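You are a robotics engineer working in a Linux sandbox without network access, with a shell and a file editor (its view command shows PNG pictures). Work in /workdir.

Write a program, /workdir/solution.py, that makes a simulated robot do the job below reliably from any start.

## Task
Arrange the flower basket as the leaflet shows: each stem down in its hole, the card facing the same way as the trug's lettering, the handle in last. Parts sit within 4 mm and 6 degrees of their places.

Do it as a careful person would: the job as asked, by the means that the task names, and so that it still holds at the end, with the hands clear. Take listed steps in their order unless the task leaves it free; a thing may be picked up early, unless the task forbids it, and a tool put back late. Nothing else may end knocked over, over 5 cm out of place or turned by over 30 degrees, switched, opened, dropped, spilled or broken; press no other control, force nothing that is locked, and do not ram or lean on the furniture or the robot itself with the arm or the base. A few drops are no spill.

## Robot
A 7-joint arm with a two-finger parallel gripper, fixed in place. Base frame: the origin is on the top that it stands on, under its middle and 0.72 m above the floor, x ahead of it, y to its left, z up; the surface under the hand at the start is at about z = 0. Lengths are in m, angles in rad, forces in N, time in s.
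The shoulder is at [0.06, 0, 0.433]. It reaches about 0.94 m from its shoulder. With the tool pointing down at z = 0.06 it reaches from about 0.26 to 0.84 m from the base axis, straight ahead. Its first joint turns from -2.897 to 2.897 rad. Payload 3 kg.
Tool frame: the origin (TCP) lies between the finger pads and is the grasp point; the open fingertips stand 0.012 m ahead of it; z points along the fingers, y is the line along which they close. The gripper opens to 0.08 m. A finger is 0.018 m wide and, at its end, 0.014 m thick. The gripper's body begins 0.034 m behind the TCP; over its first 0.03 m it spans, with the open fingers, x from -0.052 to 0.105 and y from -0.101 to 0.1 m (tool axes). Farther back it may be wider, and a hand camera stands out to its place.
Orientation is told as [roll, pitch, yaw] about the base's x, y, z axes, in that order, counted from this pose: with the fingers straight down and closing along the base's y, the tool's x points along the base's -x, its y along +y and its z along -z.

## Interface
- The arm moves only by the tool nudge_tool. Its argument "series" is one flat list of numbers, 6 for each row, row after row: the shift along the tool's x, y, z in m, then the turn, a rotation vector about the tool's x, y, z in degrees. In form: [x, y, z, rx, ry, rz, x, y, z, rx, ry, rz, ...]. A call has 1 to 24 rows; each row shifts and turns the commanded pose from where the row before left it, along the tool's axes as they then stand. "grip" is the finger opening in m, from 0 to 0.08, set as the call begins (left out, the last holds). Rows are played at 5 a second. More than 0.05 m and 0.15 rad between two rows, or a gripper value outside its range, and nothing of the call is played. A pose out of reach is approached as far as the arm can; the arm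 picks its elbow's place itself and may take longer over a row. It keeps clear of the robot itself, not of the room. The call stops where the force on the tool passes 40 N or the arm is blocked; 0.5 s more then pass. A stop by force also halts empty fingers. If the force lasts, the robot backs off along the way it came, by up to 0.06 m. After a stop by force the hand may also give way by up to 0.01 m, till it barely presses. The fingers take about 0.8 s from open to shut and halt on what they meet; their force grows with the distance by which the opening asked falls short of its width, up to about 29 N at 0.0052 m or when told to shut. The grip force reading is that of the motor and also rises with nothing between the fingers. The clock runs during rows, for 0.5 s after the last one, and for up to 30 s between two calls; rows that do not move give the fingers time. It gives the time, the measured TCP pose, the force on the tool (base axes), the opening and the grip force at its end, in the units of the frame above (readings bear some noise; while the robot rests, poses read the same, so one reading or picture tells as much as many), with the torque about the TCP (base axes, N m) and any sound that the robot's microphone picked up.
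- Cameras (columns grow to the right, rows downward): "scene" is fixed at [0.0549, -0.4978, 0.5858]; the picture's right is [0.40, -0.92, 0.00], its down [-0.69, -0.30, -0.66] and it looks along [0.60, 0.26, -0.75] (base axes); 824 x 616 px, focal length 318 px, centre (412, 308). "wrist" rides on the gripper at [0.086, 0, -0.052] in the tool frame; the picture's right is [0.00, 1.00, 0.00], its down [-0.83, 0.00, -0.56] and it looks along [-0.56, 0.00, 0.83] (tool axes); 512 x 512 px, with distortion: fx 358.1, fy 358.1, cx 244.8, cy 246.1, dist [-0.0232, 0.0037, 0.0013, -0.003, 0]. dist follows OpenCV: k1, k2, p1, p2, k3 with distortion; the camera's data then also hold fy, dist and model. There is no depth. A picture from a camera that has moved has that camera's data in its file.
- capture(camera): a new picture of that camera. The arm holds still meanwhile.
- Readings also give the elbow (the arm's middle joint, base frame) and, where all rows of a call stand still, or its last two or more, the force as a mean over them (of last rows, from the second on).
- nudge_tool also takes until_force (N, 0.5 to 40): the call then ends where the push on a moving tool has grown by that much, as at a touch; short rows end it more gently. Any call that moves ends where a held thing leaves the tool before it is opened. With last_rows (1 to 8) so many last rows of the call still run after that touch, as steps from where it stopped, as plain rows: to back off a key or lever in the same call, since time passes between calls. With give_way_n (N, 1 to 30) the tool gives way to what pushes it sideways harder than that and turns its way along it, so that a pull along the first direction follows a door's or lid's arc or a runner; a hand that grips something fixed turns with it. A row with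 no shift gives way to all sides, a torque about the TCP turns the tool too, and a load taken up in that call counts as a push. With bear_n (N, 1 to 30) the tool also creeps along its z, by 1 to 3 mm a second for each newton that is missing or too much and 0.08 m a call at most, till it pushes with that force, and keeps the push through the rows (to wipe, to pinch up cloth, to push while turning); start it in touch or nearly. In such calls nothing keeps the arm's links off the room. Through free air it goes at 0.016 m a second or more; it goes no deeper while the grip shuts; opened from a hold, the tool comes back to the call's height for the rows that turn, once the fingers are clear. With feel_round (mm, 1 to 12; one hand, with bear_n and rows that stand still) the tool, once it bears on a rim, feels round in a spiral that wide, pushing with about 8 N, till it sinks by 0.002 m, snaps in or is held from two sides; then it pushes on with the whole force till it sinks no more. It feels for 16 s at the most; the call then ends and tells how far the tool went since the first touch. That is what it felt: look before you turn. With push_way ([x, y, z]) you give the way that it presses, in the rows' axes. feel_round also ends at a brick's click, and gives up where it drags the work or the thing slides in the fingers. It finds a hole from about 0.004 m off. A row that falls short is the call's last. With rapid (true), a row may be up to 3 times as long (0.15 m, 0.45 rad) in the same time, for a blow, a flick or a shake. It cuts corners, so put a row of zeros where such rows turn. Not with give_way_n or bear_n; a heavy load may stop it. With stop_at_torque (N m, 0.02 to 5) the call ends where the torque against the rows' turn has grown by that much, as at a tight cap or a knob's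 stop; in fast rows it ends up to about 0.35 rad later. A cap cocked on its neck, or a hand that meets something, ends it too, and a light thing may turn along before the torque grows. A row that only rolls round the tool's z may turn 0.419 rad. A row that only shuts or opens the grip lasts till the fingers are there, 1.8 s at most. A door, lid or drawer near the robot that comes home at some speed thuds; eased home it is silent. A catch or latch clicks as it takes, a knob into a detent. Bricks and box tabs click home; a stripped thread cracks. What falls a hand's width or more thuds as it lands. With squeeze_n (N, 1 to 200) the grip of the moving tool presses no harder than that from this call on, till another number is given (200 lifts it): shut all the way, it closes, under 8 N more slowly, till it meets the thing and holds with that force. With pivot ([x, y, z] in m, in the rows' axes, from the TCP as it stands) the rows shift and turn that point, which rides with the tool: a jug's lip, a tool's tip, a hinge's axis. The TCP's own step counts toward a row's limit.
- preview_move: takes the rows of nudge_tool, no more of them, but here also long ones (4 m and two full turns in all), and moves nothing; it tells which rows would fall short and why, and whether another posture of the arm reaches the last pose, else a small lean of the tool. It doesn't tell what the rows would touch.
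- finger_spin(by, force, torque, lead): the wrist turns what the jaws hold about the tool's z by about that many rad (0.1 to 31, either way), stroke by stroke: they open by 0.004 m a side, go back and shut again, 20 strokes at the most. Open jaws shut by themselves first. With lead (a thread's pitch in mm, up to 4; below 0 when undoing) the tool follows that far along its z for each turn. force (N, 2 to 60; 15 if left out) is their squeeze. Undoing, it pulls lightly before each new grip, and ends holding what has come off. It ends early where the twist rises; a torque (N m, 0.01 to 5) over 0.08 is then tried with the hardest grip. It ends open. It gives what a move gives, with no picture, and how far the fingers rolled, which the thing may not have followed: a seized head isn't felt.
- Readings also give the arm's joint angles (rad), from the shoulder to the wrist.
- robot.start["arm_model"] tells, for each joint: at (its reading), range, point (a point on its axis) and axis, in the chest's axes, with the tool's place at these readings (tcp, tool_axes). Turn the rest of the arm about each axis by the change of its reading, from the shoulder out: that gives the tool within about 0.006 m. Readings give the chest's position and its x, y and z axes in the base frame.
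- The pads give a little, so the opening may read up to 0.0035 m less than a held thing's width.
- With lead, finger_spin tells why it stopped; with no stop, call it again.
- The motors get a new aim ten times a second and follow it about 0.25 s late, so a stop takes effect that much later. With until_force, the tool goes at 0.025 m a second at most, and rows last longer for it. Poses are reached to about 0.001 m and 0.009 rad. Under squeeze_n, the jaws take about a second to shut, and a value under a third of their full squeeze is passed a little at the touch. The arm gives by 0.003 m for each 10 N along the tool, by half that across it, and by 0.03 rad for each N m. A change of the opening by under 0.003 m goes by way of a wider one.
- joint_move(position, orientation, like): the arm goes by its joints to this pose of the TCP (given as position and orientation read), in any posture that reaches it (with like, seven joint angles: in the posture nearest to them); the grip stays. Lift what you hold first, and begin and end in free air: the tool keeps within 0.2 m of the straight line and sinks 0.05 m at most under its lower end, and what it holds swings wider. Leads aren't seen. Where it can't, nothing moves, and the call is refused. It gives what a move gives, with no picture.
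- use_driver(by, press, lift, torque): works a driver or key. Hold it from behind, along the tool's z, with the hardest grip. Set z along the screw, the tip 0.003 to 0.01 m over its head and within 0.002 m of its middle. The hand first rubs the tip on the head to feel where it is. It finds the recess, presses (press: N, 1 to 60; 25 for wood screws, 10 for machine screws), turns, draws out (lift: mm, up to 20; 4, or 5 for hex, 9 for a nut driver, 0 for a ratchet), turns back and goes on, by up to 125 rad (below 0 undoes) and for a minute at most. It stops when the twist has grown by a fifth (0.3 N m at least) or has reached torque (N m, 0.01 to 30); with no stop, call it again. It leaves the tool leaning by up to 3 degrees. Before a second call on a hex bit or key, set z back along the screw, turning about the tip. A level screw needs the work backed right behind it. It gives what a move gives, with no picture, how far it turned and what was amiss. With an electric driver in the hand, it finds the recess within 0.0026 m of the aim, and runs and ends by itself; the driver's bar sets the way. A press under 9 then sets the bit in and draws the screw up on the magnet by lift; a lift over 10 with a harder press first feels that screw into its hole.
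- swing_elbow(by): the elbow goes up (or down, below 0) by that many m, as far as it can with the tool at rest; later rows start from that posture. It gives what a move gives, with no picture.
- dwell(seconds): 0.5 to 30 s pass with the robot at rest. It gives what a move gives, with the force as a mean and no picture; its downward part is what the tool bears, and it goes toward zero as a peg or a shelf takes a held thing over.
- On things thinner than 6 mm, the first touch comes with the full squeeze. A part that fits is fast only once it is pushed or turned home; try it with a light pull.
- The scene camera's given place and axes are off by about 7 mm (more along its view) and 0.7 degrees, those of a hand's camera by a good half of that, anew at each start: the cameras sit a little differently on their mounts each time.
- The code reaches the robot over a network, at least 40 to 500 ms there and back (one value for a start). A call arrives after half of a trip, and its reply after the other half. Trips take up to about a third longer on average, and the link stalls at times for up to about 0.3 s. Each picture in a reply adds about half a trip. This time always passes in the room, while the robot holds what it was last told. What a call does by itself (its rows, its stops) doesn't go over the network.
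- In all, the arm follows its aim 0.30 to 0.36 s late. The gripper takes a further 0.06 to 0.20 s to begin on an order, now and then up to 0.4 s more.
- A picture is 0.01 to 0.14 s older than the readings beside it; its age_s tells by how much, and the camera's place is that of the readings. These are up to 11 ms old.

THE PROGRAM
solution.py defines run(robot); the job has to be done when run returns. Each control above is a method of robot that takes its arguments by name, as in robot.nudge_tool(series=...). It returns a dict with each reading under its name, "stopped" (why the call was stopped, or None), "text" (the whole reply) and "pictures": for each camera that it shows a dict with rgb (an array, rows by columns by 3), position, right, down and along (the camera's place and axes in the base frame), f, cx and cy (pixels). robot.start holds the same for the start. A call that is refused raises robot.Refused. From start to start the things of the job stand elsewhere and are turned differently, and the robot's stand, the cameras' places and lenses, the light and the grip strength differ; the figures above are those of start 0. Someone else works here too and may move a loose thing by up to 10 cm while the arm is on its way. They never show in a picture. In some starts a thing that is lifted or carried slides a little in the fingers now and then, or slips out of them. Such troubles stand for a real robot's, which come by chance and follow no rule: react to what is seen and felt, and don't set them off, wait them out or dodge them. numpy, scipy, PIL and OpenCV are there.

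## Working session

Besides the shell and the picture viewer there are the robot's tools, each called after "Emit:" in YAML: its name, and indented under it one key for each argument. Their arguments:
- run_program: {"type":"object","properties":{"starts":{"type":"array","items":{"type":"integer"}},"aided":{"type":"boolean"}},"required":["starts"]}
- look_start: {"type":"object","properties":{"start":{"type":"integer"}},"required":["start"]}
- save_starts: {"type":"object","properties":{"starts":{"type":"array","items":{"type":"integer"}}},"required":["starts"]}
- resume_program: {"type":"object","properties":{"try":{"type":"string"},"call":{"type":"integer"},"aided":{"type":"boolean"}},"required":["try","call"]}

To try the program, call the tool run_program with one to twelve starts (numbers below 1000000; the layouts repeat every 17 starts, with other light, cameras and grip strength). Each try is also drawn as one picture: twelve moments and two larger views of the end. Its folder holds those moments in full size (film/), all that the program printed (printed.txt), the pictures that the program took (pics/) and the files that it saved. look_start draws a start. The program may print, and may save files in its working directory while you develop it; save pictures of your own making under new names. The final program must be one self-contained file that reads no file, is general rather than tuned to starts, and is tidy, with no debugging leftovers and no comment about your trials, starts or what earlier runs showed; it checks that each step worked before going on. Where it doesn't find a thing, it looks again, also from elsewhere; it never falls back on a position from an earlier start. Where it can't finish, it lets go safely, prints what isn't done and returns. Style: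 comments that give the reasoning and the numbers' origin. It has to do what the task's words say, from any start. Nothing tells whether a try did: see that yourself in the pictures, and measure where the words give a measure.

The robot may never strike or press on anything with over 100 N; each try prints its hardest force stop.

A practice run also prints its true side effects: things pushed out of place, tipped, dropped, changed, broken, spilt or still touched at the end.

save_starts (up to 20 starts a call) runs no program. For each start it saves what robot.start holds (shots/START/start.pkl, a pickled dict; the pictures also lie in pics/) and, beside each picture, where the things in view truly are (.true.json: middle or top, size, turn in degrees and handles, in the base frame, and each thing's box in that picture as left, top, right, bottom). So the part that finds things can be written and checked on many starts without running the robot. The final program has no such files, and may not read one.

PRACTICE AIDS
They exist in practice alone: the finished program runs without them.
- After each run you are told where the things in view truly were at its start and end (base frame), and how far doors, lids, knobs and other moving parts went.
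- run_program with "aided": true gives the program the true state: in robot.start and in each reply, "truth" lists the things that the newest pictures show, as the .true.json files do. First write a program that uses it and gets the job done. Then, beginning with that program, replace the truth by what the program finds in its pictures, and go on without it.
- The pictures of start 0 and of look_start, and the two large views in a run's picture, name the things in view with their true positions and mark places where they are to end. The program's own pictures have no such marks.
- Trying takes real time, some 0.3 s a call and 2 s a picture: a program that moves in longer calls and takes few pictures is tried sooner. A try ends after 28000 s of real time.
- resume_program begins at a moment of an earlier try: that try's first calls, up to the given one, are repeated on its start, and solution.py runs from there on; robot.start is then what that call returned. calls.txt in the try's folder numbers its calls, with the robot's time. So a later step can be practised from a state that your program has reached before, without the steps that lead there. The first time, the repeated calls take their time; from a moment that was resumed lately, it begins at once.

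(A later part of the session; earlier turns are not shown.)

Emit:
run_program:
  starts: [0,1,2,3,9,5,8,4,6,7,12,11]
  aided: true

```text
start 0: the program ran to its end; ended at 165 s after 113 calls; force stops 0; side effects: none; picture: runs/031_start0/film.png
truly, at the start (base frame, m): blue wooden trug middle [0.238, -0.425, 0.025], turned 6.0 degrees; green foam brick middle [0.205, -0.728, 0.037], turned -72.0 degrees; red chenille rose middle [0.465, -0.087, 0.01], turned -11.0 degrees; red chenille rose middle [0.356, -0.046, 0.023], turned 171.0 degrees; pink chenille rose middle [0.152, -0.256, 0.009], turned -171.0 degrees; pink chenille rose middle [0.431, -0.47, 0.015], turned -39.0 degrees; white chenille daisy middle [0.218, -0.119, 0.02], turned -5.0 degrees; white chenille daisy middle [0.415, -0.268, 0.012], turned -25.0 degrees; chenille lavender sprig middle [0.383, -0.094, 0.081], turned -90.0 degrees; chenille lavender sprig middle [0.382, -0.195, 0.081], turned -90.0 degrees; chenille sunflower middle [0.401, 0.038, 0.015], turned -99.0 degrees; greeting card pick middle [0.279, -0.703, 0.045], turned -72.0 degrees; cane handle middle [0.324, -0.688, 0.109], turned -72.0 degrees; basket leaflet middle [0.568, -0.34, 0.133], turned -90.0 degrees
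truly, at the end (base frame, m): blue wooden trug middle [0.238, -0.425, 0.025], turned 6.0 degrees; green foam brick middle [0.205, -0.728, 0.037], turned -72.0 degrees; red chenille rose middle [0.465, -0.087, 0.01], turned -11.0 degrees; red chenille rose middle [0.356, -0.046, 0.023], turned 171.0 degrees; pink chenille rose middle [0.152, -0.256, 0.009], turned -171.0 degrees; pink chenille rose middle [0.431, -0.47, 0.015], turned -39.0 degrees; white chenille daisy middle [0.218, -0.119, 0.02], turned -5.0 degrees; white chenille daisy middle [0.415, -0.268, 0.012], turned -25.0 degrees; chenille lavender sprig middle [0.383, -0.094, 0.081], turned -90.0 degrees; chenille lavender sprig middle [0.382, -0.195, 0.081], turned -90.0 degrees; chenille sunflower middle [0.401, 0.038, 0.015], turned -99.0 degrees; greeting card pick middle [0.279, -0.704, 0.045], turned -72.0 degrees; cane handle middle [0.237, -0.425, 0.123], turned -174.0 degrees; handle board middle [0.258, -0.711, 0.018], turned -72.0 degrees; basket leaflet middle [0.568, -0.34, 0.133], turned -90.0 degrees
EXP H0
Trying again: the handle slipped out.
Trying again: there is no room to set the handle down as it is held.
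undone 0 cpu 20 calls 113

start 1: the program ran to its end; ended at 210 s after 109 calls; force stops 0; side effects: none; picture: runs/031_start1/film.png
truly, at the start (base frame, m): blue wooden trug middle [0.363, 0.003, 0.025], turned -51.0 degrees; green foam brick middle [0.619, -0.2, 0.037], turned 107.0 degrees; red chenille rose middle [0.196, 0.021, 0.015], turned -34.0 degrees; red chenille rose middle [0.317, 0.316, 0.01], turned 13.0 degrees; pink chenille rose middle [0.301, -0.043, 0.015], turned 89.0 degrees; pink chenille rose middle [0.206, 0.442, 0.015], turned -111.0 degrees; white chenille daisy middle [0.39, 0.206, 0.012], turned -170.0 degrees; white chenille daisy middle [0.203, 0.114, 0.016], turned -50.0 degrees; chenille lavender sprig middle [0.196, 0.346, 0.081], turned -45.0 degrees; chenille lavender sprig middle [0.266, 0.273, 0.081], turned -45.0 degrees; chenille sunflower middle [0.124, 0.398, 0.019], turned -156.0 degrees; greeting card pick middle [0.688, -0.155, 0.045], turned -74.0 degrees; cane handle middle [0.733, -0.142, 0.109], turned -74.0 degrees; flower board middle [0.179, 0.257, 0.017], turned -45.0 degrees; basket leaflet middle [0.5, 0.302, 0.133], turned -45.0 degrees
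truly, at the end (base frame, m): blue wooden trug middle [0.363, 0.003, 0.025], turned -51.0 degrees; green foam brick middle [0.619, -0.2, 0.037], turned 107.0 degrees; red chenille rose middle [0.196, 0.021, 0.015], turned -34.0 degrees; red chenille rose middle [0.317, 0.316, 0.01], turned 13.0 degrees; pink chenille rose middle [0.299, -0.058, 0.015], turned 76.0 degrees; pink chenille rose middle [0.206, 0.442, 0.015], turned -111.0 degrees; white chenille daisy middle [0.39, 0.206, 0.012], turned -170.0 degrees; white chenille daisy middle [0.203, 0.114, 0.016], turned -50.0 degrees; chenille lavender sprig middle [0.196, 0.346, 0.081], turned -45.0 degrees; chenille lavender sprig middle [0.266, 0.273, 0.081], turned -45.0 degrees; chenille sunflower middle [0.124, 0.398, 0.019], turned -156.0 degrees; greeting card pick middle [0.688, -0.156, 0.045], turned -74.0 degrees; cane handle middle [0.363, 0.003, 0.123], turned -51.0 degrees; basket leaflet middle [0.5, 0.302, 0.133], turned -45.0 degrees; handle board middle [0.666, -0.162, 0.018], turned -74.0 degrees
EXP H1
Trying again: the handle slipped out.
undone 0 cpu 29 calls 109

start 2: the program ran to its end; ended at 452 s after 309 calls; force stops 0; side effects: none; picture: runs/031_start2/film.png
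truly, at the start (base frame, m): blue wooden trug middle [0.33, 0.143, 0.025], turned -87.0 degrees; green foam brick middle [0.263, -0.148, 0.037], turned -94.0 degrees; red chenille rose middle [0.431, 0.48, 0.015], turned 149.0 degrees; red chenille rose middle [0.43, 0.172, 0.015], turned -48.0 degrees; pink chenille rose middle [0.315, 0.683, 0.036], turned 37.0 degrees; pink chenille rose middle [0.437, 0.382, 0.015], turned -174.0 degrees; white chenille daisy middle [0.283, 0.649, 0.011], turned 178.0 degrees; white chenille daisy middle [0.193, 0.16, 0.012], turned 171.0 degrees; chenille lavender sprig middle [0.378, 0.499, 0.081], turned -92.0 degrees; chenille lavender sprig middle [0.374, 0.398, 0.081], turned -92.0 degrees; chenille sunflower middle [0.398, 0.567, 0.019], turned 123.0 degrees; greeting card pick middle [0.341, -0.154, 0.045], turned -94.0 degrees; cane handle middle [0.388, -0.157, 0.109], turned -94.0 degrees; handle board middle [0.318, -0.152, 0.018], turned -94.0 degrees; basket leaflet middle [0.568, 0.26, 0.133], turned -90.0 degrees
truly, at the end (base frame, m): blue wooden trug middle [0.33, 0.143, 0.025], turned -87.0 degrees; green foam brick middle [0.264, -0.152, 0.037], turned -94.0 degrees; red chenille rose middle [0.431, 0.48, 0.015], turned 149.0 degrees; red chenille rose middle [0.43, 0.172, 0.015], turned -48.0 degrees; pink chenille rose middle [0.315, 0.683, 0.036], turned 37.0 degrees; pink chenille rose middle [0.437, 0.382, 0.015], turned -174.0 degrees; white chenille daisy middle [0.283, 0.649, 0.011], turned 178.0 degrees; white chenille daisy middle [0.257, 0.165, 0.011], turned -137.0 degrees; chenille lavender sprig middle [0.378, 0.499, 0.081], turned -92.0 degrees; chenille lavender sprig middle [0.374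, 0.398, 0.081], turned -92.0 degrees; chenille sunflower middle [0.398, 0.567, 0.019], turned 123.0 degrees; greeting card pick middle [0.341, -0.154, 0.045], turned -94.0 degrees; cane handle middle [0.327, 0.143, 0.123], turned 93.0 degrees; basket leaflet middle [0.568, 0.26, 0.133], turned -90.0 degrees; flower board middle [0.302, 0.45, 0.017], turned -92.0 degrees
EXP H2
Trying again: the handle slipped out.
Trying again: the handle slipped out.
undone 0 cpu 35 calls 309

start 3: the program ran to its end; ended at 2335 s after 1339 calls; force stops 0; side effects: none; picture: runs/031_start3/film.png
truly, at the start (base frame, m): blue wooden trug middle [0.225, 0.383, 0.025], turned 1.0 degrees; green foam brick middle [0.281, -0.063, 0.037], turned 115.0 degrees; red chenille rose middle [0.254, 0.49, 0.015], turned 53.0 degrees; red chenille rose middle [0.141, 0.818, 0.015], turned 175.0 degrees; pink chenille rose middle [0.394, 0.478, 0.015], turned 128.0 degrees; pink chenille rose middle [0.194, 0.711, 0.023], turned 66.0 degrees; white chenille daisy middle [0.168, 0.474, 0.012], turned -136.0 degrees; white chenille daisy middle [0.175, 0.292, 0.017], turned 15.0 degrees; chenille lavender sprig middle [0.388, 0.707, 0.081], turned -91.0 degrees; chenille lavender sprig middle [0.384, 0.606, 0.081], turned -91.0 degrees; chenille sunflower middle [0.205, 0.573, 0.019], turned -25.0 degrees; greeting card pick middle [0.329, 0.019, 0.045], turned -71.0 degrees; cane handle middle [0.373, 0.034, 0.109], turned -71.0 degrees
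truly, at the end (base frame, m): blue wooden trug middle [0.225, 0.383, 0.025], turned 1.0 degrees; green foam brick middle [0.28, -0.063, 0.037], turned 115.0 degrees; red chenille rose middle [0.254, 0.49, 0.015], turned 53.0 degrees; red chenille rose middle [0.141, 0.818, 0.015], turned 175.0 degrees; pink chenille rose middle [0.394, 0.478, 0.015], turned 128.0 degrees; pink chenille rose middle [0.194, 0.711, 0.023], turned 66.0 degrees; white chenille daisy middle [0.168, 0.474, 0.012], turned -136.0 degrees; white chenille daisy middle [0.171, 0.292, 0.011], turned 17.0 degrees; chenille lavender sprig middle [0.388, 0.707, 0.081], turned -91.0 degrees; chenille lavender sprig middle [0.384, 0.606, 0.081], turned -91.0 degrees; chenille sunflower middle [0.205, 0.573, 0.019], turned -25.0 degrees; greeting card pick middle [0.329, 0.018, 0.045], turned -71.0 degrees; cane handle middle [-0.006, 0.645, 0.005], turned -1.0 degrees; flower board middle [0.312, 0.658, 0.017], turned -91.0 degrees
EXP H0
Trying again: the handle slipped out.
Trying again: the handle did not go into its place.
Trying again: the handle did not go into its place.
Trying again: the handle did not go into its place.
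Trying again: the handle did not go into its place.
Trying again: the handle did not go into its place.
Trying again: the handle did not go into its place.
EXC Trouble('dev cap')
undone 1 cpu 196 calls 1340

start 9: the program ran to its end; ended at 188 s after 88 calls; force stops 0; side effects: none; picture: runs/031_start9/film.png
truly, at the start (base frame, m): blue wooden trug middle [0.373, 0.046, 0.025], turned -132.0 degrees; green foam brick middle [0.139, -0.245, 0.037], turned 33.0 degrees; red chenille rose middle [0.576, 0.115, 0.023], turned -169.0 degrees; red chenille rose middle [0.33, 0.238, 0.015], turned 178.0 degrees; pink chenille rose middle [0.769, 0.32, 0.023], turned -112.0 degrees; pink chenille rose middle [0.508, 0.268, 0.044], turned 39.0 degrees; white chenille daisy middle [0.781, 0.179, 0.012], turned 34.0 degrees; white chenille daisy middle [0.523, 0.389, 0.016], turned -135.0 degrees; chenille lavender sprig middle [0.699, 0.252, 0.081], turned -134.0 degrees; chenille lavender sprig middle [0.628, 0.181, 0.081], turned -134.0 degrees; chenille sunflower middle [0.345, 0.309, 0.015], turned 125.0 degrees; greeting card pick middle [0.214, -0.275, 0.045], turned -147.0 degrees; cane handle middle [0.239, -0.315, 0.109], turned -147.0 degrees; basket leaflet middle [0.612, -0.114, 0.133], turned -135.0 degrees; handle board middle [0.201, -0.256, 0.018], turned -147.0 degrees
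truly, at the end (base frame, m): blue wooden trug middle [0.373, 0.046, 0.025], turned -132.0 degrees; green foam brick middle [0.139, -0.245, 0.037], turned 33.0 degrees; red chenille rose middle [0.576, 0.115, 0.023], turned -169.0 degrees; red chenille rose middle [0.33, 0.238, 0.015], turned 178.0 degrees; pink chenille rose middle [0.769, 0.32, 0.023], turned -112.0 degrees; pink chenille rose middle [0.508, 0.268, 0.044], turned 39.0 degrees; white chenille daisy middle [0.781, 0.179, 0.012], turned 34.0 degrees; white chenille daisy middle [0.523, 0.389, 0.016], turned -135.0 degrees; chenille lavender sprig middle [0.699, 0.252, 0.081], turned -134.0 degrees; chenille lavender sprig middle [0.628, 0.181, 0.081], turned -134.0 degrees; chenille sunflower middle [0.345, 0.309, 0.015], turned 125.0 degrees; greeting card pick middle [0.214, -0.275, 0.045], turned -147.0 degrees; cane handle middle [0.371, 0.048, 0.123], turned 48.0 degrees; basket leaflet middle [0.612, -0.114, 0.133], turned -135.0 degrees; flower board middle [0.61, 0.268, 0.017], turned -134.0 degrees
EXP H1
Trying again: the handle slipped out.
undone 0 cpu 31 calls 88

start 5: the program ran to its end; ended at 353 s after 210 calls; force stops 0; side effects: none; picture: runs/031_start5/film.png
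truly, at the start (base frame, m): blue wooden trug middle [0.12, 0.366, 0.025], turned 175.0 degrees; green foam brick middle [0.279, 0.043, 0.037], turned -71.0 degrees; red chenille rose middle [0.259, 0.546, 0.023], turned -180.0 degrees; red chenille rose middle [0.195, 0.286, 0.015], turned 40.0 degrees; pink chenille rose middle [0.352, 0.458, 0.015], turned 44.0 degrees; pink chenille rose middle [0.322, 0.282, 0.015], turned -68.0 degrees; white chenille daisy middle [0.198, 0.711, 0.015], turned -148.0 degrees; white chenille daisy middle [0.167, 0.594, 0.016], turned -113.0 degrees; chenille lavender sprig middle [0.377, 0.657, 0.081], turned -98.0 degrees; chenille lavender sprig middle [0.362, 0.557, 0.081], turned -98.0 degrees; chenille sunflower middle [0.416, 0.743, 0.019], turned -82.0 degrees; greeting card pick middle [0.353, 0.068, 0.045], turned -71.0 degrees; cane handle middle [0.397, 0.084, 0.109], turned -71.0 degrees; handle board middle [0.331, 0.061, 0.018], turned -71.0 degrees; basket leaflet middle [0.565, 0.473, 0.133], turned -87.0 degrees
truly, at the end (base frame, m): blue wooden trug middle [0.12, 0.366, 0.025], turned 174.0 degrees; green foam brick middle [0.121, 0.367, 0.041], turned -6.0 degrees; red chenille rose middle [0.259, 0.546, 0.023], turned -180.0 degrees; red chenille rose middle [0.195, 0.286, 0.015], turned 40.0 degrees; pink chenille rose middle [0.163, 0.379, 0.078], turned -66.0 degrees; pink chenille rose middle [0.082, 0.387, 0.078], turned 92.0 degrees; white chenille daisy middle [0.198, 0.711, 0.015], turned -148.0 degrees; white chenille daisy middle [0.167, 0.594, 0.016], turned -113.0 degrees; chenille lavender sprig middle [0.377, 0.657, 0.081], turned -98.0 degrees; chenille lavender sprig middle [0.362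, 0.557, 0.081], turned -98.0 degrees; chenille sunflower middle [0.416, 0.743, 0.019], turned -82.0 degrees; greeting card pick middle [0.123, 0.383, 0.079], turned 174.0 degrees; flower board middle [0.296, 0.616, 0.017], turned -98.0 degrees; basket leaflet middle [0.565, 0.473, 0.133], turned -87.0 degrees
EXP T0.3
undone 0 cpu 31 calls 210

start 8: the program ran to its end; ended at 359 s after 216 calls; force stops 0; side effects: none; picture: runs/031_start8/film.png
truly, at the start (base frame, m): blue wooden trug middle [0.355, 0.256, 0.025], turned -83.0 degrees; green foam brick middle [0.349, -0.098, 0.037], turned 92.0 degrees; red chenille rose middle [0.148, 0.636, 0.015], turned -1.0 degrees; red chenille rose middle [0.36, 0.73, 0.015], turned 119.0 degrees; pink chenille rose middle [0.214, 0.717, 0.015], turned -129.0 degrees; pink chenille rose middle [0.201, 0.388, 0.015], turned 102.0 degrees; white chenille daisy middle [0.35, 0.583, 0.06], turned 6.0 degrees; white chenille daisy middle [0.225, 0.314, 0.012], turned 160.0 degrees; chenille lavender sprig middle [0.385, 0.607, 0.08], turned -90.0 degrees; chenille lavender sprig middle [0.382, 0.505, 0.081], turned -90.0 degrees; chenille sunflower middle [0.417, 0.436, 0.03], turned -90.0 degrees; greeting card pick middle [0.425, -0.085, 0.045], turned -102.0 degrees; cane handle middle [0.471, -0.095, 0.109], turned -102.0 degrees; basket leaflet middle [0.573, 0.35, 0.133], turned -91.0 degrees; flower board middle [0.308, 0.555, 0.017], turned -90.0 degrees
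truly, at the end (base frame, m): blue wooden trug middle [0.355, 0.256, 0.025], turned -83.0 degrees; green foam brick middle [0.354, 0.255, 0.041], turned 97.0 degrees; red chenille rose middle [0.148, 0.636, 0.015], turned -1.0 degrees; red chenille rose middle [0.36, 0.73, 0.015], turned 119.0 degrees; pink chenille rose middle [0.333, 0.294, 0.078], turned 62.0 degrees; pink chenille rose middle [0.343, 0.215, 0.078], turned -90.0 degrees; white chenille daisy middle [0.35, 0.583, 0.06], turned 6.0 degrees; white chenille daisy middle [0.225, 0.314, 0.012], turned 160.0 degrees; chenille lavender sprig middle [0.385, 0.607, 0.08], turned -90.0 degrees; chenille lavender sprig middle [0.382, 0.505, 0.081], turned -90.0 degrees; chenille sunflower middle [0.417, 0.436, 0.03], turned -90.0 degrees; greeting card pick middle [0.336, 0.253, 0.079], turned -83.0 degrees; cane handle middle [0.471, -0.095, 0.109], turned -102.0 degrees; basket leaflet middle [0.573, 0.35, 0.133], turned -91.0 degrees; flower board middle [0.308, 0.555, 0.017], turned -90.0 degrees
EXP T-0.5
undone 0 cpu 30 calls 216

start 4: the program ran to its end; ended at 1365 s after 740 calls; force stops 0; side effects: none; picture: runs/031_start4/film.png
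truly, at the start (base frame, m): blue wooden trug middle [0.554, -0.09, 0.025], turned -54.0 degrees; green foam brick middle [0.703, -0.426, 0.037], turned -29.0 degrees; red chenille rose middle [0.308, -0.069, 0.015], turned -68.0 degrees; red chenille rose middle [0.47, 0.124, 0.015], turned 155.0 degrees; pink chenille rose middle [0.222, -0.002, 0.01], turned 55.0 degrees; pink chenille rose middle [0.538, 0.081, 0.015], turned -144.0 degrees; white chenille daisy middle [0.327, 0.086, 0.02], turned -125.0 degrees; white chenille daisy middle [0.376, 0.254, 0.012], turned -172.0 degrees; chenille lavender sprig middle [0.337, 0.204, 0.081], turned -45.0 degrees; chenille lavender sprig middle [0.408, 0.132, 0.081], turned -45.0 degrees; chenille sunflower middle [0.372, -0.167, 0.015], turned 102.0 degrees; greeting card pick middle [0.74, -0.357, 0.045], turned -29.0 degrees; cane handle middle [0.763, -0.316, 0.109], turned -29.0 degrees; basket leaflet middle [0.642, 0.161, 0.133], turned -45.0 degrees; flower board middle [0.32, 0.115, 0.017], turned -45.0 degrees
truly, at the end (base frame, m): blue wooden trug middle [0.554, -0.09, 0.025], turned -54.0 degrees; green foam brick middle [0.552, -0.089, 0.041], turned -54.0 degrees; red chenille rose middle [0.491, -0.035, 0.078], turned 70.0 degrees; red chenille rose middle [0.587, -0.164, 0.078], turned 14.0 degrees; pink chenille rose middle [0.514, -0.067, 0.078], turned 165.0 degrees; pink chenille rose middle [0.562, -0.13, 0.078], turned -105.0 degrees; white chenille daisy middle [0.586, -0.113, 0.096], turned -60.0 degrees; white chenille daisy middle [0.541, -0.05, 0.096], turned -90.0 degrees; chenille lavender sprig middle [0.608, -0.144, 0.114], turned -122.0 degrees; chenille lavender sprig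 middle [0.515, -0.013, 0.114], turned -166.0 degrees; chenille sunflower middle [0.567, -0.082, 0.113], turned -61.0 degrees; greeting card pick middle [0.538, -0.1, 0.079], turned -54.0 degrees; cane handle middle [0.554, -0.09, 0.123], turned 126.0 degrees; basket leaflet middle [0.642, 0.161, 0.133], turned -45.0 degrees
EXP U0.25
undone 0 cpu 163 calls 740

start 6: the program ran to its end; ended at 801 s after 529 calls; force stops 0; side effects: none; picture: runs/031_start6/film.png
truly, at the start (base frame, m): blue wooden trug middle [0.388, -0.034, 0.025], turned -139.0 degrees; green foam brick middle [0.462, -0.111, 0.029], turned 54.0 degrees; red chenille rose middle [0.484, 0.255, 0.015], turned -25.0 degrees; red chenille rose middle [0.542, 0.317, 0.015], turned -85.0 degrees; pink chenille rose middle [0.458, 0.155, 0.023], turned 53.0 degrees; pink chenille rose middle [0.341, 0.057, 0.015], turned 45.0 degrees; white chenille daisy middle [0.713, 0.35, 0.012], turned -122.0 degrees; white chenille daisy middle [0.758, 0.288, 0.016], turned 103.0 degrees; chenille lavender sprig middle [0.727, 0.152, 0.081], turned -137.0 degrees; chenille lavender sprig middle [0.651, 0.085, 0.081], turned -137.0 degrees; chenille sunflower middle [0.556, 0.029, 0.015], turned 86.0 degrees; greeting card pick middle [0.121, -0.236, 0.045], turned -136.0 degrees; cane handle middle [0.154, -0.27, 0.109], turned -136.0 degrees
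truly, at the end (base frame, m): blue wooden trug middle [0.388, -0.034, 0.025], turned -139.0 degrees; green foam brick middle [0.389, -0.034, 0.041], turned 41.0 degrees; red chenille rose middle [0.484, 0.255, 0.015], turned -25.0 degrees; red chenille rose middle [0.542, 0.317, 0.015], turned -85.0 degrees; pink chenille rose middle [0.416, 0.129, 0.009], turned -38.0 degrees; pink chenille rose middle [0.342, 0.08, 0.015], turned -98.0 degrees; white chenille daisy middle [0.713, 0.347, 0.011], turned -122.0 degrees; white chenille daisy middle [0.758, 0.288, 0.016], turned 103.0 degrees; chenille lavender sprig middle [0.727, 0.152, 0.081], turned -137.0 degrees; chenille lavender sprig middle [0.653, 0.081, 0.081], turned -132.0 degrees; chenille sunflower middle [0.556, 0.029, 0.015], turned 86.0 degrees; greeting card pick middle [0.377, -0.021, 0.079], turned -139.0 degrees; cane handle middle [0.157, -0.273, 0.109], turned -136.0 degrees; basket leaflet middle [0.674, -0.13, 0.133], turned -136.0 degrees
EXP C2
Trying again: the brick did not go into its place.
Trying again: the card slipped out.
Trying again: the fingers did not get the card.
Trying again: the fingers did not get the card.
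Trying again: the fingers did not get the card.
undone 0 cpu 107 calls 529

start 7: the program ran to its end; ended at 900 s after 557 calls; force stops 0; side effects: none; picture: runs/031_start7/film.png
truly, at the start (base frame, m): blue wooden trug middle [0.392, 0.15, 0.025], turned 78.0 degrees; green foam brick middle [0.271, -0.216, 0.037], turned 65.0 degrees; red chenille rose middle [0.248, 0.536, 0.023], turned -1.0 degrees; red chenille rose middle [0.163, 0.524, 0.015], turned 40.0 degrees; pink chenille rose middle [0.212, 0.339, 0.015], turned 49.0 degrees; pink chenille rose middle [0.183, 0.134, 0.015], turned -42.0 degrees; white chenille daisy middle [0.195, 0.414, 0.011], turned -51.0 degrees; white chenille daisy middle [0.264, 0.193, 0.012], turned -30.0 degrees; chenille lavender sprig middle [0.408, 0.535, 0.081], turned -86.0 degrees; chenille lavender sprig middle [0.413, 0.434, 0.081], turned -86.0 degrees; chenille sunflower middle [0.293, 0.442, 0.036], turned -54.0 degrees; greeting card pick middle [0.352, -0.18, 0.045], turned -104.0 degrees; cane handle middle [0.398, -0.191, 0.109], turned -104.0 degrees; basket leaflet middle [0.568, 0.26, 0.133], turned -90.0 degrees
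truly, at the end (base frame, m): blue wooden trug middle [0.392, 0.15, 0.025], turned 78.0 degrees; green foam brick middle [0.392, 0.151, 0.041], turned -101.0 degrees; red chenille rose middle [0.248, 0.536, 0.023], turned -1.0 degrees; red chenille rose middle [0.163, 0.524, 0.015], turned 40.0 degrees; pink chenille rose middle [0.212, 0.339, 0.015], turned 49.0 degrees; pink chenille rose middle [0.183, 0.134, 0.015], turned -42.0 degrees; white chenille daisy middle [0.195, 0.414, 0.011], turned -51.0 degrees; white chenille daisy middle [0.264, 0.193, 0.012], turned -30.0 degrees; chenille lavender sprig middle [0.408, 0.535, 0.081], turned -86.0 degrees; chenille lavender sprig middle [0.413, 0.434, 0.081], turned -86.0 degrees; chenille sunflower middle [0.293, 0.442, 0.036], turned -54.0 degrees; greeting card pick middle [0.447, 0.181, 0.033], turned -63.0 degrees; cane handle middle [0.398, -0.19, 0.109], turned -104.0 degrees
EXP C2
Trying again: the card slipped out.
Trying again: no card was found.
Trying again: no card was found.
EXC Trouble('no card can be found')
undone 1 cpu 78 calls 557

start 12: the program ran to its end; ended at 422 s after 216 calls; force stops 0; side effects: none; picture: runs/031_start12/film.png
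truly, at the start (base frame, m): blue wooden trug middle [0.329, 0.039, 0.025], turned -90.0 degrees; green foam brick middle [0.439, -0.305, 0.029], turned 82.0 degrees; red chenille rose middle [0.367, 0.524, 0.023], turned 40.0 degrees; red chenille rose middle [0.425, 0.247, 0.015], turned 36.0 degrees; pink chenille rose middle [0.243, 0.525, 0.023], turned -1.0 degrees; pink chenille rose middle [0.212, 0.029, 0.015], turned 126.0 degrees; white chenille daisy middle [0.142, 0.481, 0.012], turned -63.0 degrees; white chenille daisy middle [0.184, 0.229, 0.016], turned -26.0 degrees; chenille lavender sprig middle [0.373, 0.416, 0.081], turned -91.0 degrees; chenille lavender sprig middle [0.37, 0.314, 0.081], turned -91.0 degrees; chenille sunflower middle [0.256, 0.45, 0.036], turned -56.0 degrees; greeting card pick middle [0.254, -0.272, 0.045], turned -79.0 degrees; cane handle middle [0.3, -0.263, 0.109], turned -79.0 degrees; flower board middle [0.297, 0.365, 0.017], turned -91.0 degrees; basket leaflet middle [0.554, 0.167, 0.133], turned -91.0 degrees
truly, at the end (base frame, m): blue wooden trug middle [0.329, 0.039, 0.025], turned -90.0 degrees; green foam brick middle [0.33, 0.039, 0.041], turned 90.0 degrees; red chenille rose middle [0.367, 0.524, 0.023], turned 40.0 degrees; red chenille rose middle [0.425, 0.247, 0.015], turned 36.0 degrees; pink chenille rose middle [0.243, 0.525, 0.023], turned -1.0 degrees; pink chenille rose middle [0.212, 0.029, 0.015], turned 126.0 degrees; white chenille daisy middle [0.142, 0.481, 0.012], turned -63.0 degrees; white chenille daisy middle [0.184, 0.229, 0.016], turned -26.0 degrees; chenille lavender sprig middle [0.373, 0.416, 0.081], turned -91.0 degrees; chenille lavender sprig middle [0.37, 0.314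, 0.081], turned -91.0 degrees; chenille sunflower middle [0.256, 0.45, 0.036], turned -56.0 degrees; greeting card pick middle [0.312, 0.039, 0.079], turned -92.0 degrees; cane handle middle [0.301, -0.263, 0.109], turned -79.0 degrees; basket leaflet middle [0.554, 0.167, 0.133], turned -91.0 degrees; flower board middle [0.297, 0.365, 0.017], turned -91.0 degrees
EXP C1
Trying again: the card slipped out.
undone 0 cpu 38 calls 216

start 11: the program ran to its end; ended at 142 s after 71 calls; force stops 0; side effects: none; picture: runs/031_start11/film.png
truly, at the start (base frame, m): blue wooden trug middle [0.433, -0.015, 0.025], turned -133.0 degrees; green foam brick middle [0.211, -0.317, 0.037], turned -144.0 degrees; red chenille rose middle [0.779, 0.233, 0.023], turned -112.0 degrees; red chenille rose middle [0.333, 0.081, 0.015], turned -59.0 degrees; pink chenille rose middle [0.783, 0.361, 0.015], turned 134.0 degrees; pink chenille rose middle [0.403, 0.103, 0.015], turned -121.0 degrees; white chenille daisy middle [0.461, 0.16, 0.016], turned 75.0 degrees; white chenille daisy middle [0.593, 0.081, 0.016], turned 144.0 degrees; chenille lavender sprig middle [0.736, 0.199, 0.081], turned -134.0 degrees; chenille lavender sprig middle [0.665, 0.127, 0.081], turned -134.0 degrees; chenille sunflower middle [0.531, -0.062, 0.015], turned 145.0 degrees; greeting card pick middle [0.308, -0.322, 0.045], turned -117.0 degrees; cane handle middle [0.35, -0.344, 0.109], turned -117.0 degrees; flower board middle [0.646, 0.214, 0.017], turned -134.0 degrees
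truly, at the end (base frame, m): blue wooden trug middle [0.433, -0.015, 0.025], turned -133.0 degrees; green foam brick middle [0.434, -0.017, 0.041], turned -133.0 degrees; red chenille rose middle [0.777, 0.23, 0.023], turned -112.0 degrees; red chenille rose middle [0.333, 0.081, 0.015], turned -59.0 degrees; pink chenille rose middle [0.403, 0.103, 0.015], turned -121.0 degrees; white chenille daisy middle [0.461, 0.16, 0.016], turned 75.0 degrees; white chenille daisy middle [0.593, 0.081, 0.016], turned 144.0 degrees; chenille lavender sprig middle [0.736, 0.199, 0.081], turned -134.0 degrees; chenille lavender sprig middle [0.665, 0.127, 0.081], turned -134.0 degrees; chenille sunflower middle [0.531, -0.062, 0.015], turned 145.0 degrees; greeting card pick middle [0.308, -0.322, 0.045], turned -117.0 degrees; cane handle middle [0.35, -0.344, 0.109], turned -117.0 degrees; basket leaflet middle [0.691, -0.112, 0.133], turned -135.0 degrees; flower board middle [0.646, 0.214, 0.017], turned -134.0 degrees
EXP B1
Trying again: the brick slipped out.
undone 0 cpu 12 calls 71
```

```bash
cd /workdir; wc -l parts/*; cat dev/lg.sh; cat dev/mk.sh
```

```text
    14 parts/00_head.py
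   116 parts/10_geometry.py
   161 parts/20_clearance.py
   451 parts/30_arm.py
   123 parts/40_picture.py
    44 parts/50_table.py
    53 parts/60_look.py
   223 parts/65_things.py
   132 parts/70_fit.py
   172 parts/72_search.py
    47 parts/75_room.py
   408 parts/80_world.py
   112 parts/82_basket.py
   328 parts/85_plan.py
   126 parts/88_gauge.py
   266 parts/90_hand.py
   233 parts/95_job.py
    13 parts/99_run.py
  3022 total
#!/bin/bash
# condensed log
grep -v "START\|FINAL\|guesses\|sweep\|gauge other" runs/$1/log.txt | sed -E 's/ z\[[^]]*\]//g; s/(stays) <[^>]*> /\1 /; s/(gauge) <[^>]*> /\1 /; s/  +/ /g; s/; the commanded po//; s/stopped nudge_tool stopped in/stop/; s/the force on the tool changed by as much as was asked/touch/' | cut -c1-${2:-200}
#!/bin/bash
# usage: mk.sh [extra files]  -> solution.py from parts + extras
cd /workdir; cat parts/*.py "$@" > solution.py; python3 -c "import ast;ast.parse(open('solution.py').read())" && wc -l solution.py
```

```bash
cd /workdir; dev/lg.sh 031_start3 175 | grep -v "rows \[\|went \[\|POSTURE\|follow\|big <\|no route" | grep -n "handle" | head -70
```

```text
3:[0|0|2] PLAN handle in the trug 0.0372 <handle [0.373 0.034 0.109] err[-0.3 0. -0.1] dtilt0 dyaw-0.1> 45/w14/z195/o40 False
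4:[6|9|3] stays <handle [0.372 0.034 0.109] err[-1. 0.1 -0.1] dtilt0 dyaw0.3> 1 0.635 1 True
5:[8|15|3] reached <handle [0.372 0.034 0.109] err[-1. 0.1 -0.1] dtilt0 dyaw0.3> [ 0.2 -0.3 -0.5] [ 0.8 1. -0.9]
8:[14|27|3] MISHAP the handle slipped out
9:[23|38|4] stays <handle board [0.306 0.011 0.018] err[-0.7 0.4 -0. ] dtilt0 dyaw0.1> 3 0.683 0.818 True
12:[29|47|5] settle <handle [0.372 0.034 0.109] FALSE? dtilt-89 dyaw1.9> 2 0.067 0.023 [-0.26 -0.23 -0.23 0.04]
13:[32|52|6] settle <handle [0.273 0.047 0.041] err[-1.7 1.6 1.3] dtilt-0 dyaw0.5> 2 0.472 0.646 [0.24 0.44 0.07]
14:[32|52|6] PLAN handle in the trug inf None None False
15:[32|52|7] PLAN handle in the trug inf None None False
16:[32|52|7] PLAN handle in its block inf None None False
17:[32|52|7] PLAN handle in its block inf None None False
18:[32|52|7] LAY ANEW <handle [0.273 0.047 0.041] err[-1.7 1.6 1.3] dtilt-0 dyaw0.5> -90/w10/z90/o30R 2.17
19:[42|67|8] stays <handle [0.274 0.045 0.041] err[-1.5 -0.4 1.4] dtilt-0 dyaw0.4> 1 0.53 1 True
20:[44|74|8] reached <handle [0.274 0.045 0.041] err[-1.5 -0.4 1.4] dtilt-0 dyaw0.4> [-1.3 -0.3 0.3] [ 0. 0.3 -1.6]
22:[68|119|11] settle <handle [-0.009 0.646 0.006] err[-1.3 -0.2 1.3] dtilt-0 dyaw179.9> 2 0.683 0.887 [ 0.72 0.72 -0.08]
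23:[68|119|11] PLAN handle in the trug 1.64 <handle [-0.009 0.646 0.006] err[-1.3 -0.2 1.3] dtilt-0 dyaw179.9> rim/w14/z195/o40 False
24:[72|125|12] stays <handle [-0.01 0.646 0.006] err[-1.6 0.1 0.8] dtilt-0 dyaw179.9> 1 0.867 1 True
25:[74|131|12] reached <handle [-0.01 0.646 0.006] err[-1.6 0.1 0.8] dtilt-0 dyaw179.9> [0.6 0.3 0.6] [1.1 0. 0.3]
29:[81|144|17] gauge <handle [0.172 0.323 0.188] err[ 0.6 -3.5 -0.4] dtilt1 dyaw1.7> [-2.1 0.4 1.9] [ 1. -1.5 0. ] 0.0131
31:[89|160|17] above <handle [0.225 0.382 0.156] err[ 1. -2.7 -0.3] dtilt-1 dyaw2.1>
33:[90|164|17] felt <handle [0.225 0.383 0.15 ] err[ 1. -3.2 -0.2] dtilt-1 dyaw2.3> [ 0.3 -0.3] depth 1.21 of 0.028 [-0.2 0.8 0.4] False True
34:[96|172|17] above <handle [0.227 0.383 0.155] err[ 0.7 -3.3 -0.4] dtilt-1 dyaw2.1>
36:[97|175|17] felt <handle [0.228 0.383 0.149] err[ 1.6 -3.3 -0.7] dtilt-1 dyaw2.1> [-2. 0.3] depth 1.67 of 0.028 [ 0.6 -0.6 -0.1] False True
37:[103|183|17] above <handle [0.226 0.384 0.154] err[ 1.6 -3.2 -0.4] dtilt-1 dyaw2.2>
39:[104|186|17] felt <handle [0.226 0.384 0.149] err[ 0.8 -3. -0.6] dtilt-0 dyaw2.1> [-0.2 -0.7] depth 1.55 of 0.028 [ 0.2 -0.7 0.5] False True
40:[110|194|17] above <handle [0.226 0.382 0.154] err[ 0.9 -3.2 -0.3] dtilt-1 dyaw1.6>
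42:[111|197|17] felt <handle [0.226 0.382 0.149] err[ 1.1 -2.7 -0.6] dtilt-1 dyaw1.6> [-0.9 0.9] depth 1.55 of 0.028 [0.5 0.4 0.4] False True
43:[117|206|17] above <handle [0.22 0.383 0.155] err[ 1.3 -3.4 -0.2] dtilt-1 dyaw2.1>
45:[118|208|17] felt <handle [0.221 0.383 0.151] err[ 0.8 -2.8 -0.4] dtilt-1 dyaw2.1> [4. 0.] depth 0.431 of 0.028 [ 0.5 -0.7 0.4] False True
46:[124|217|17] above <handle [0.227 0.384 0.154] err[ 1.3 -2.7 -0.6] dtilt-1 dyaw2.3>
48:[125|220|17] felt <handle [0.226 0.384 0.15 ] err[ 1. -3. -0.3] dtilt-1 dyaw2.5> [-0.8 -0.9] depth 1.26 of 0.028 [-0.2 -0.9 0.2] False True
54:[152|260|25] gauge <handle [0.132 0.472 0.195] err[ 0.3 -3.2 -0.8] dtilt-0 dyaw1.7> [ 0.4 -0.4 -0.4] [ 0.8 0.4 -0.3] 0.0131
56:[160|276|25] above <handle [0.225 0.382 0.156] err[-0.3 -3.9 -0.2] dtilt-1 dyaw1.2>
58:[161|279|25] felt <handle [0.224 0.382 0.15 ] err[ 0.5 -3.6 0.2] dtilt-0 dyaw1.2> [1. 1.] depth 0.799 of 0.028 [-0.4 0.6 0.1] False True
59:[167|288|25] above <handle [0.226 0.382 0.154] err[ 0.1 -3.9 -0.1] dtilt-2 dyaw1.2>
61:[168|290|25] felt <handle [0.226 0.382 0.15 ] err[ 0.2 -4.1 0.3] dtilt-2 dyaw1.2> [-1. 1.1] depth 0.717 of 0.028 [1. 0.4 2.4] False True
62:[173|297|25] above <handle [0.225 0.384 0.153] err[ 0.8 -3.2 0.5] dtilt-2 dyaw1.2>
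64:[174|300|25] felt <handle [0.225 0.384 0.151] err[ 0.3 -3.9 -0.2] dtilt-2 dyaw2.1> [ 0. -1.] depth 0.215 of 0.028 [-0.3 -0.1 0.8] False True
65:[180|308|25] above <handle [0.221 0.384 0.154] err[ 0.3 -3.1 -0.1] dtilt-2 dyaw2.1>
67:[181|310|25] felt <handle [0.221 0.384 0.151] err[ 0.3 -3.7 -0.1] dtilt-2 dyaw2.1> [ 3.9 -2. ] depth 0.0993 of 0.028 [ 0.2 -0.2 0.8] False True
68:[185|316|25] above <handle [0.229 0.383 0.154] err[ 0.3 -3.4 0.1] dtilt-2 dyaw2.1>
70:[186|319|25] felt <handle [0.23 0.383 0.151] err[ 0.6 -3.3 -0. ] dtilt-2 dyaw2.1> [-4.6 0. ] depth 0.0217 of 0.028 [0.2 0.4 1.6] False True
71:[192|327|25] above <handle [0.221 0.381 0.153] err[-0.4 -3.4 0.3] dtilt-2 dyaw2.1>
73:[193|330|25] felt <handle [0.221 0.381 0.151] err[-0.1 -4. -0.3] dtilt-2 dyaw1.2> [4. 1.7] depth 0.267 of 0.028 [ 1. -0.4 1.4] False True
82:[221|374|35] gauge <handle [0.134 0.29 0.197] err[ 0.4 -5.6 -0.6] dtilt-1 dyaw1.8> [-0.2 0.3 0.5] [ 0.8 -0.3 -0. ] 0.0131
84:[229|391|35] above <handle [0.225 0.383 0.156] err[ 0.2 -5.2 0.2] dtilt-2 dyaw2.4>
86:[230|394|35] felt <handle [0.226 0.384 0.151] err[ 0.8 -5.3 -0.3] dtilt-2 dyaw2.4> [-0.7 -1.1] depth 0.348 of 0.028 [-0.9 0.1 1.2] False True
87:[236|403|35] above <handle [0.224 0.382 0.154] err[ 0.9 -5.6 -0.2] dtilt-2 dyaw2.4>
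89:[237|405|35] felt <handle [0.223 0.383 0.151] err[ 0.8 -4.8 -0.3] dtilt-2 dyaw2.4> [ 2.4 -0.3] depth 0.343 of 0.028 [0.3 0.2 1.1] False True
90:[243|414|35] above <handle [0.224 0.381 0.154] err[ 0.4 -5.7 0. ] dtilt-3 dyaw1.9>
92:[244|416|35] felt <handle [0.225 0.382 0.151] err[ 0.8 -5.1 -0.5] dtilt-3 dyaw1.8> [0.5 0.6] depth 0.466 of 0.028 [ 0.3 -0.1 0.2] False True
93:[249|423|35] above <handle [0.229 0.382 0.154] err[ 0.4 -5. 0.1] dtilt-3 dyaw2.4>
95:[250|426|35] felt <handle [0.23 0.381 0.151] err[ 1.1 -5.5 -0.4] dtilt-2 dyaw2.4> [-5. 1.1] depth 0.424 of 0.028 [0.6 0.1 0.4] False True
96:[256|434|35] above <handle [0.218 0.382 0.154] err[ 0.8 -5.6 -0.2] dtilt-2 dyaw1.9>
98:[257|437|35] felt <handle [0.218 0.383 0.151] err[ 1. -5.4 -0.2] dtilt-2 dyaw1.9> [7.1 0.8] depth 0.224 of 0.028 [0.3 0. 0.8] False True
99:[263|446|35] above <handle [0.229 0.384 0.153] err[ 0.4 -5.6 -0.5] dtilt-2 dyaw2.4>
101:[264|448|35] felt <handle [0.23 0.384 0.151] err[ 0.7 -5.5 -0.2] dtilt-2 dyaw2.4> [-4.4 -1.9] depth 0.224 of 0.028 [-0.7 -0.6 1.1] False True
102:[266|451|35] MISHAP the handle did not go into its place
103:[282|481|37] settle <handle [-0.01 0.645 0.006] err[-1.1 -0. 1.3] dtilt0 dyaw-0.3> 2 0.672 0.875 [0.71 0.71]
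104:[282|481|37] PLAN handle in the trug 1.71 <handle [-0.01 0.645 0.006] err[-1.1 -0. 1.3] dtilt0 dyaw-0.3> rim/w14/z195/o40 False
105:[286|490|38] stays <handle [-0.009 0.646 0.006] err[0. 0.5 1.3] dtilt-0 dyaw-0.3> 1 0.94 1 True
106:[288|496|38] reached <handle [-0.009 0.646 0.006] err[0. 0.5 1.3] dtilt-0 dyaw-0.3> [-0.1 -0.3 0.7] [ 0.2 0.4 -0.8]
110:[295|509|42] gauge <handle [0.221 0.382 0.214] err[-1.5 0.9 -0. ] dtilt1 dyaw175.4> [-0.9 -0.3 -0.7] [-0.5 -4.9 -0.3] 0.0129
112:[303|524|42] above <handle [0.225 0.383 0.157] err[-1. 0.8 -0.1] dtilt-1 dyaw175.5>
114:[304|527|42] felt <handle [0.226 0.382 0.151] err[-1.3 0.9 -0.3] dtilt0 dyaw175.5> [ 1. -0.4] depth 0.284 of 0.028 [-0.6 0. -0.9] False True
115:[310|535|42] above <handle [0.223 0.383 0.154] err[-0.8 0.9 -0.2] dtilt0 dyaw175.5>
117:[311|538|42] felt <handle [0.222 0.383 0.151] err[-0.6 1. -0.3] dtilt0 dyaw175.4> [-2.6 -0.6] depth 0.298 of 0.028 [0.7 0.9 0.1] False True
118:[317|546|42] above <handle [0.224 0.384 0.154] err[-0.8 0.9 -0.4] dtilt0 dyaw175.9>
120:[318|549|42] felt <handle [0.224 0.384 0.151] err[-0.7 0.7 -0.3] dtilt0 dyaw175.9> [-1.3 0.7] depth 0.295 of 0.028 [ 1.1 -0.3 0.8] False True
121:[324|557|42] above <handle [0.23 0.381 0.154] err[-0.6 0.5 -0.1] dtilt-1 dyaw175.4>
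```

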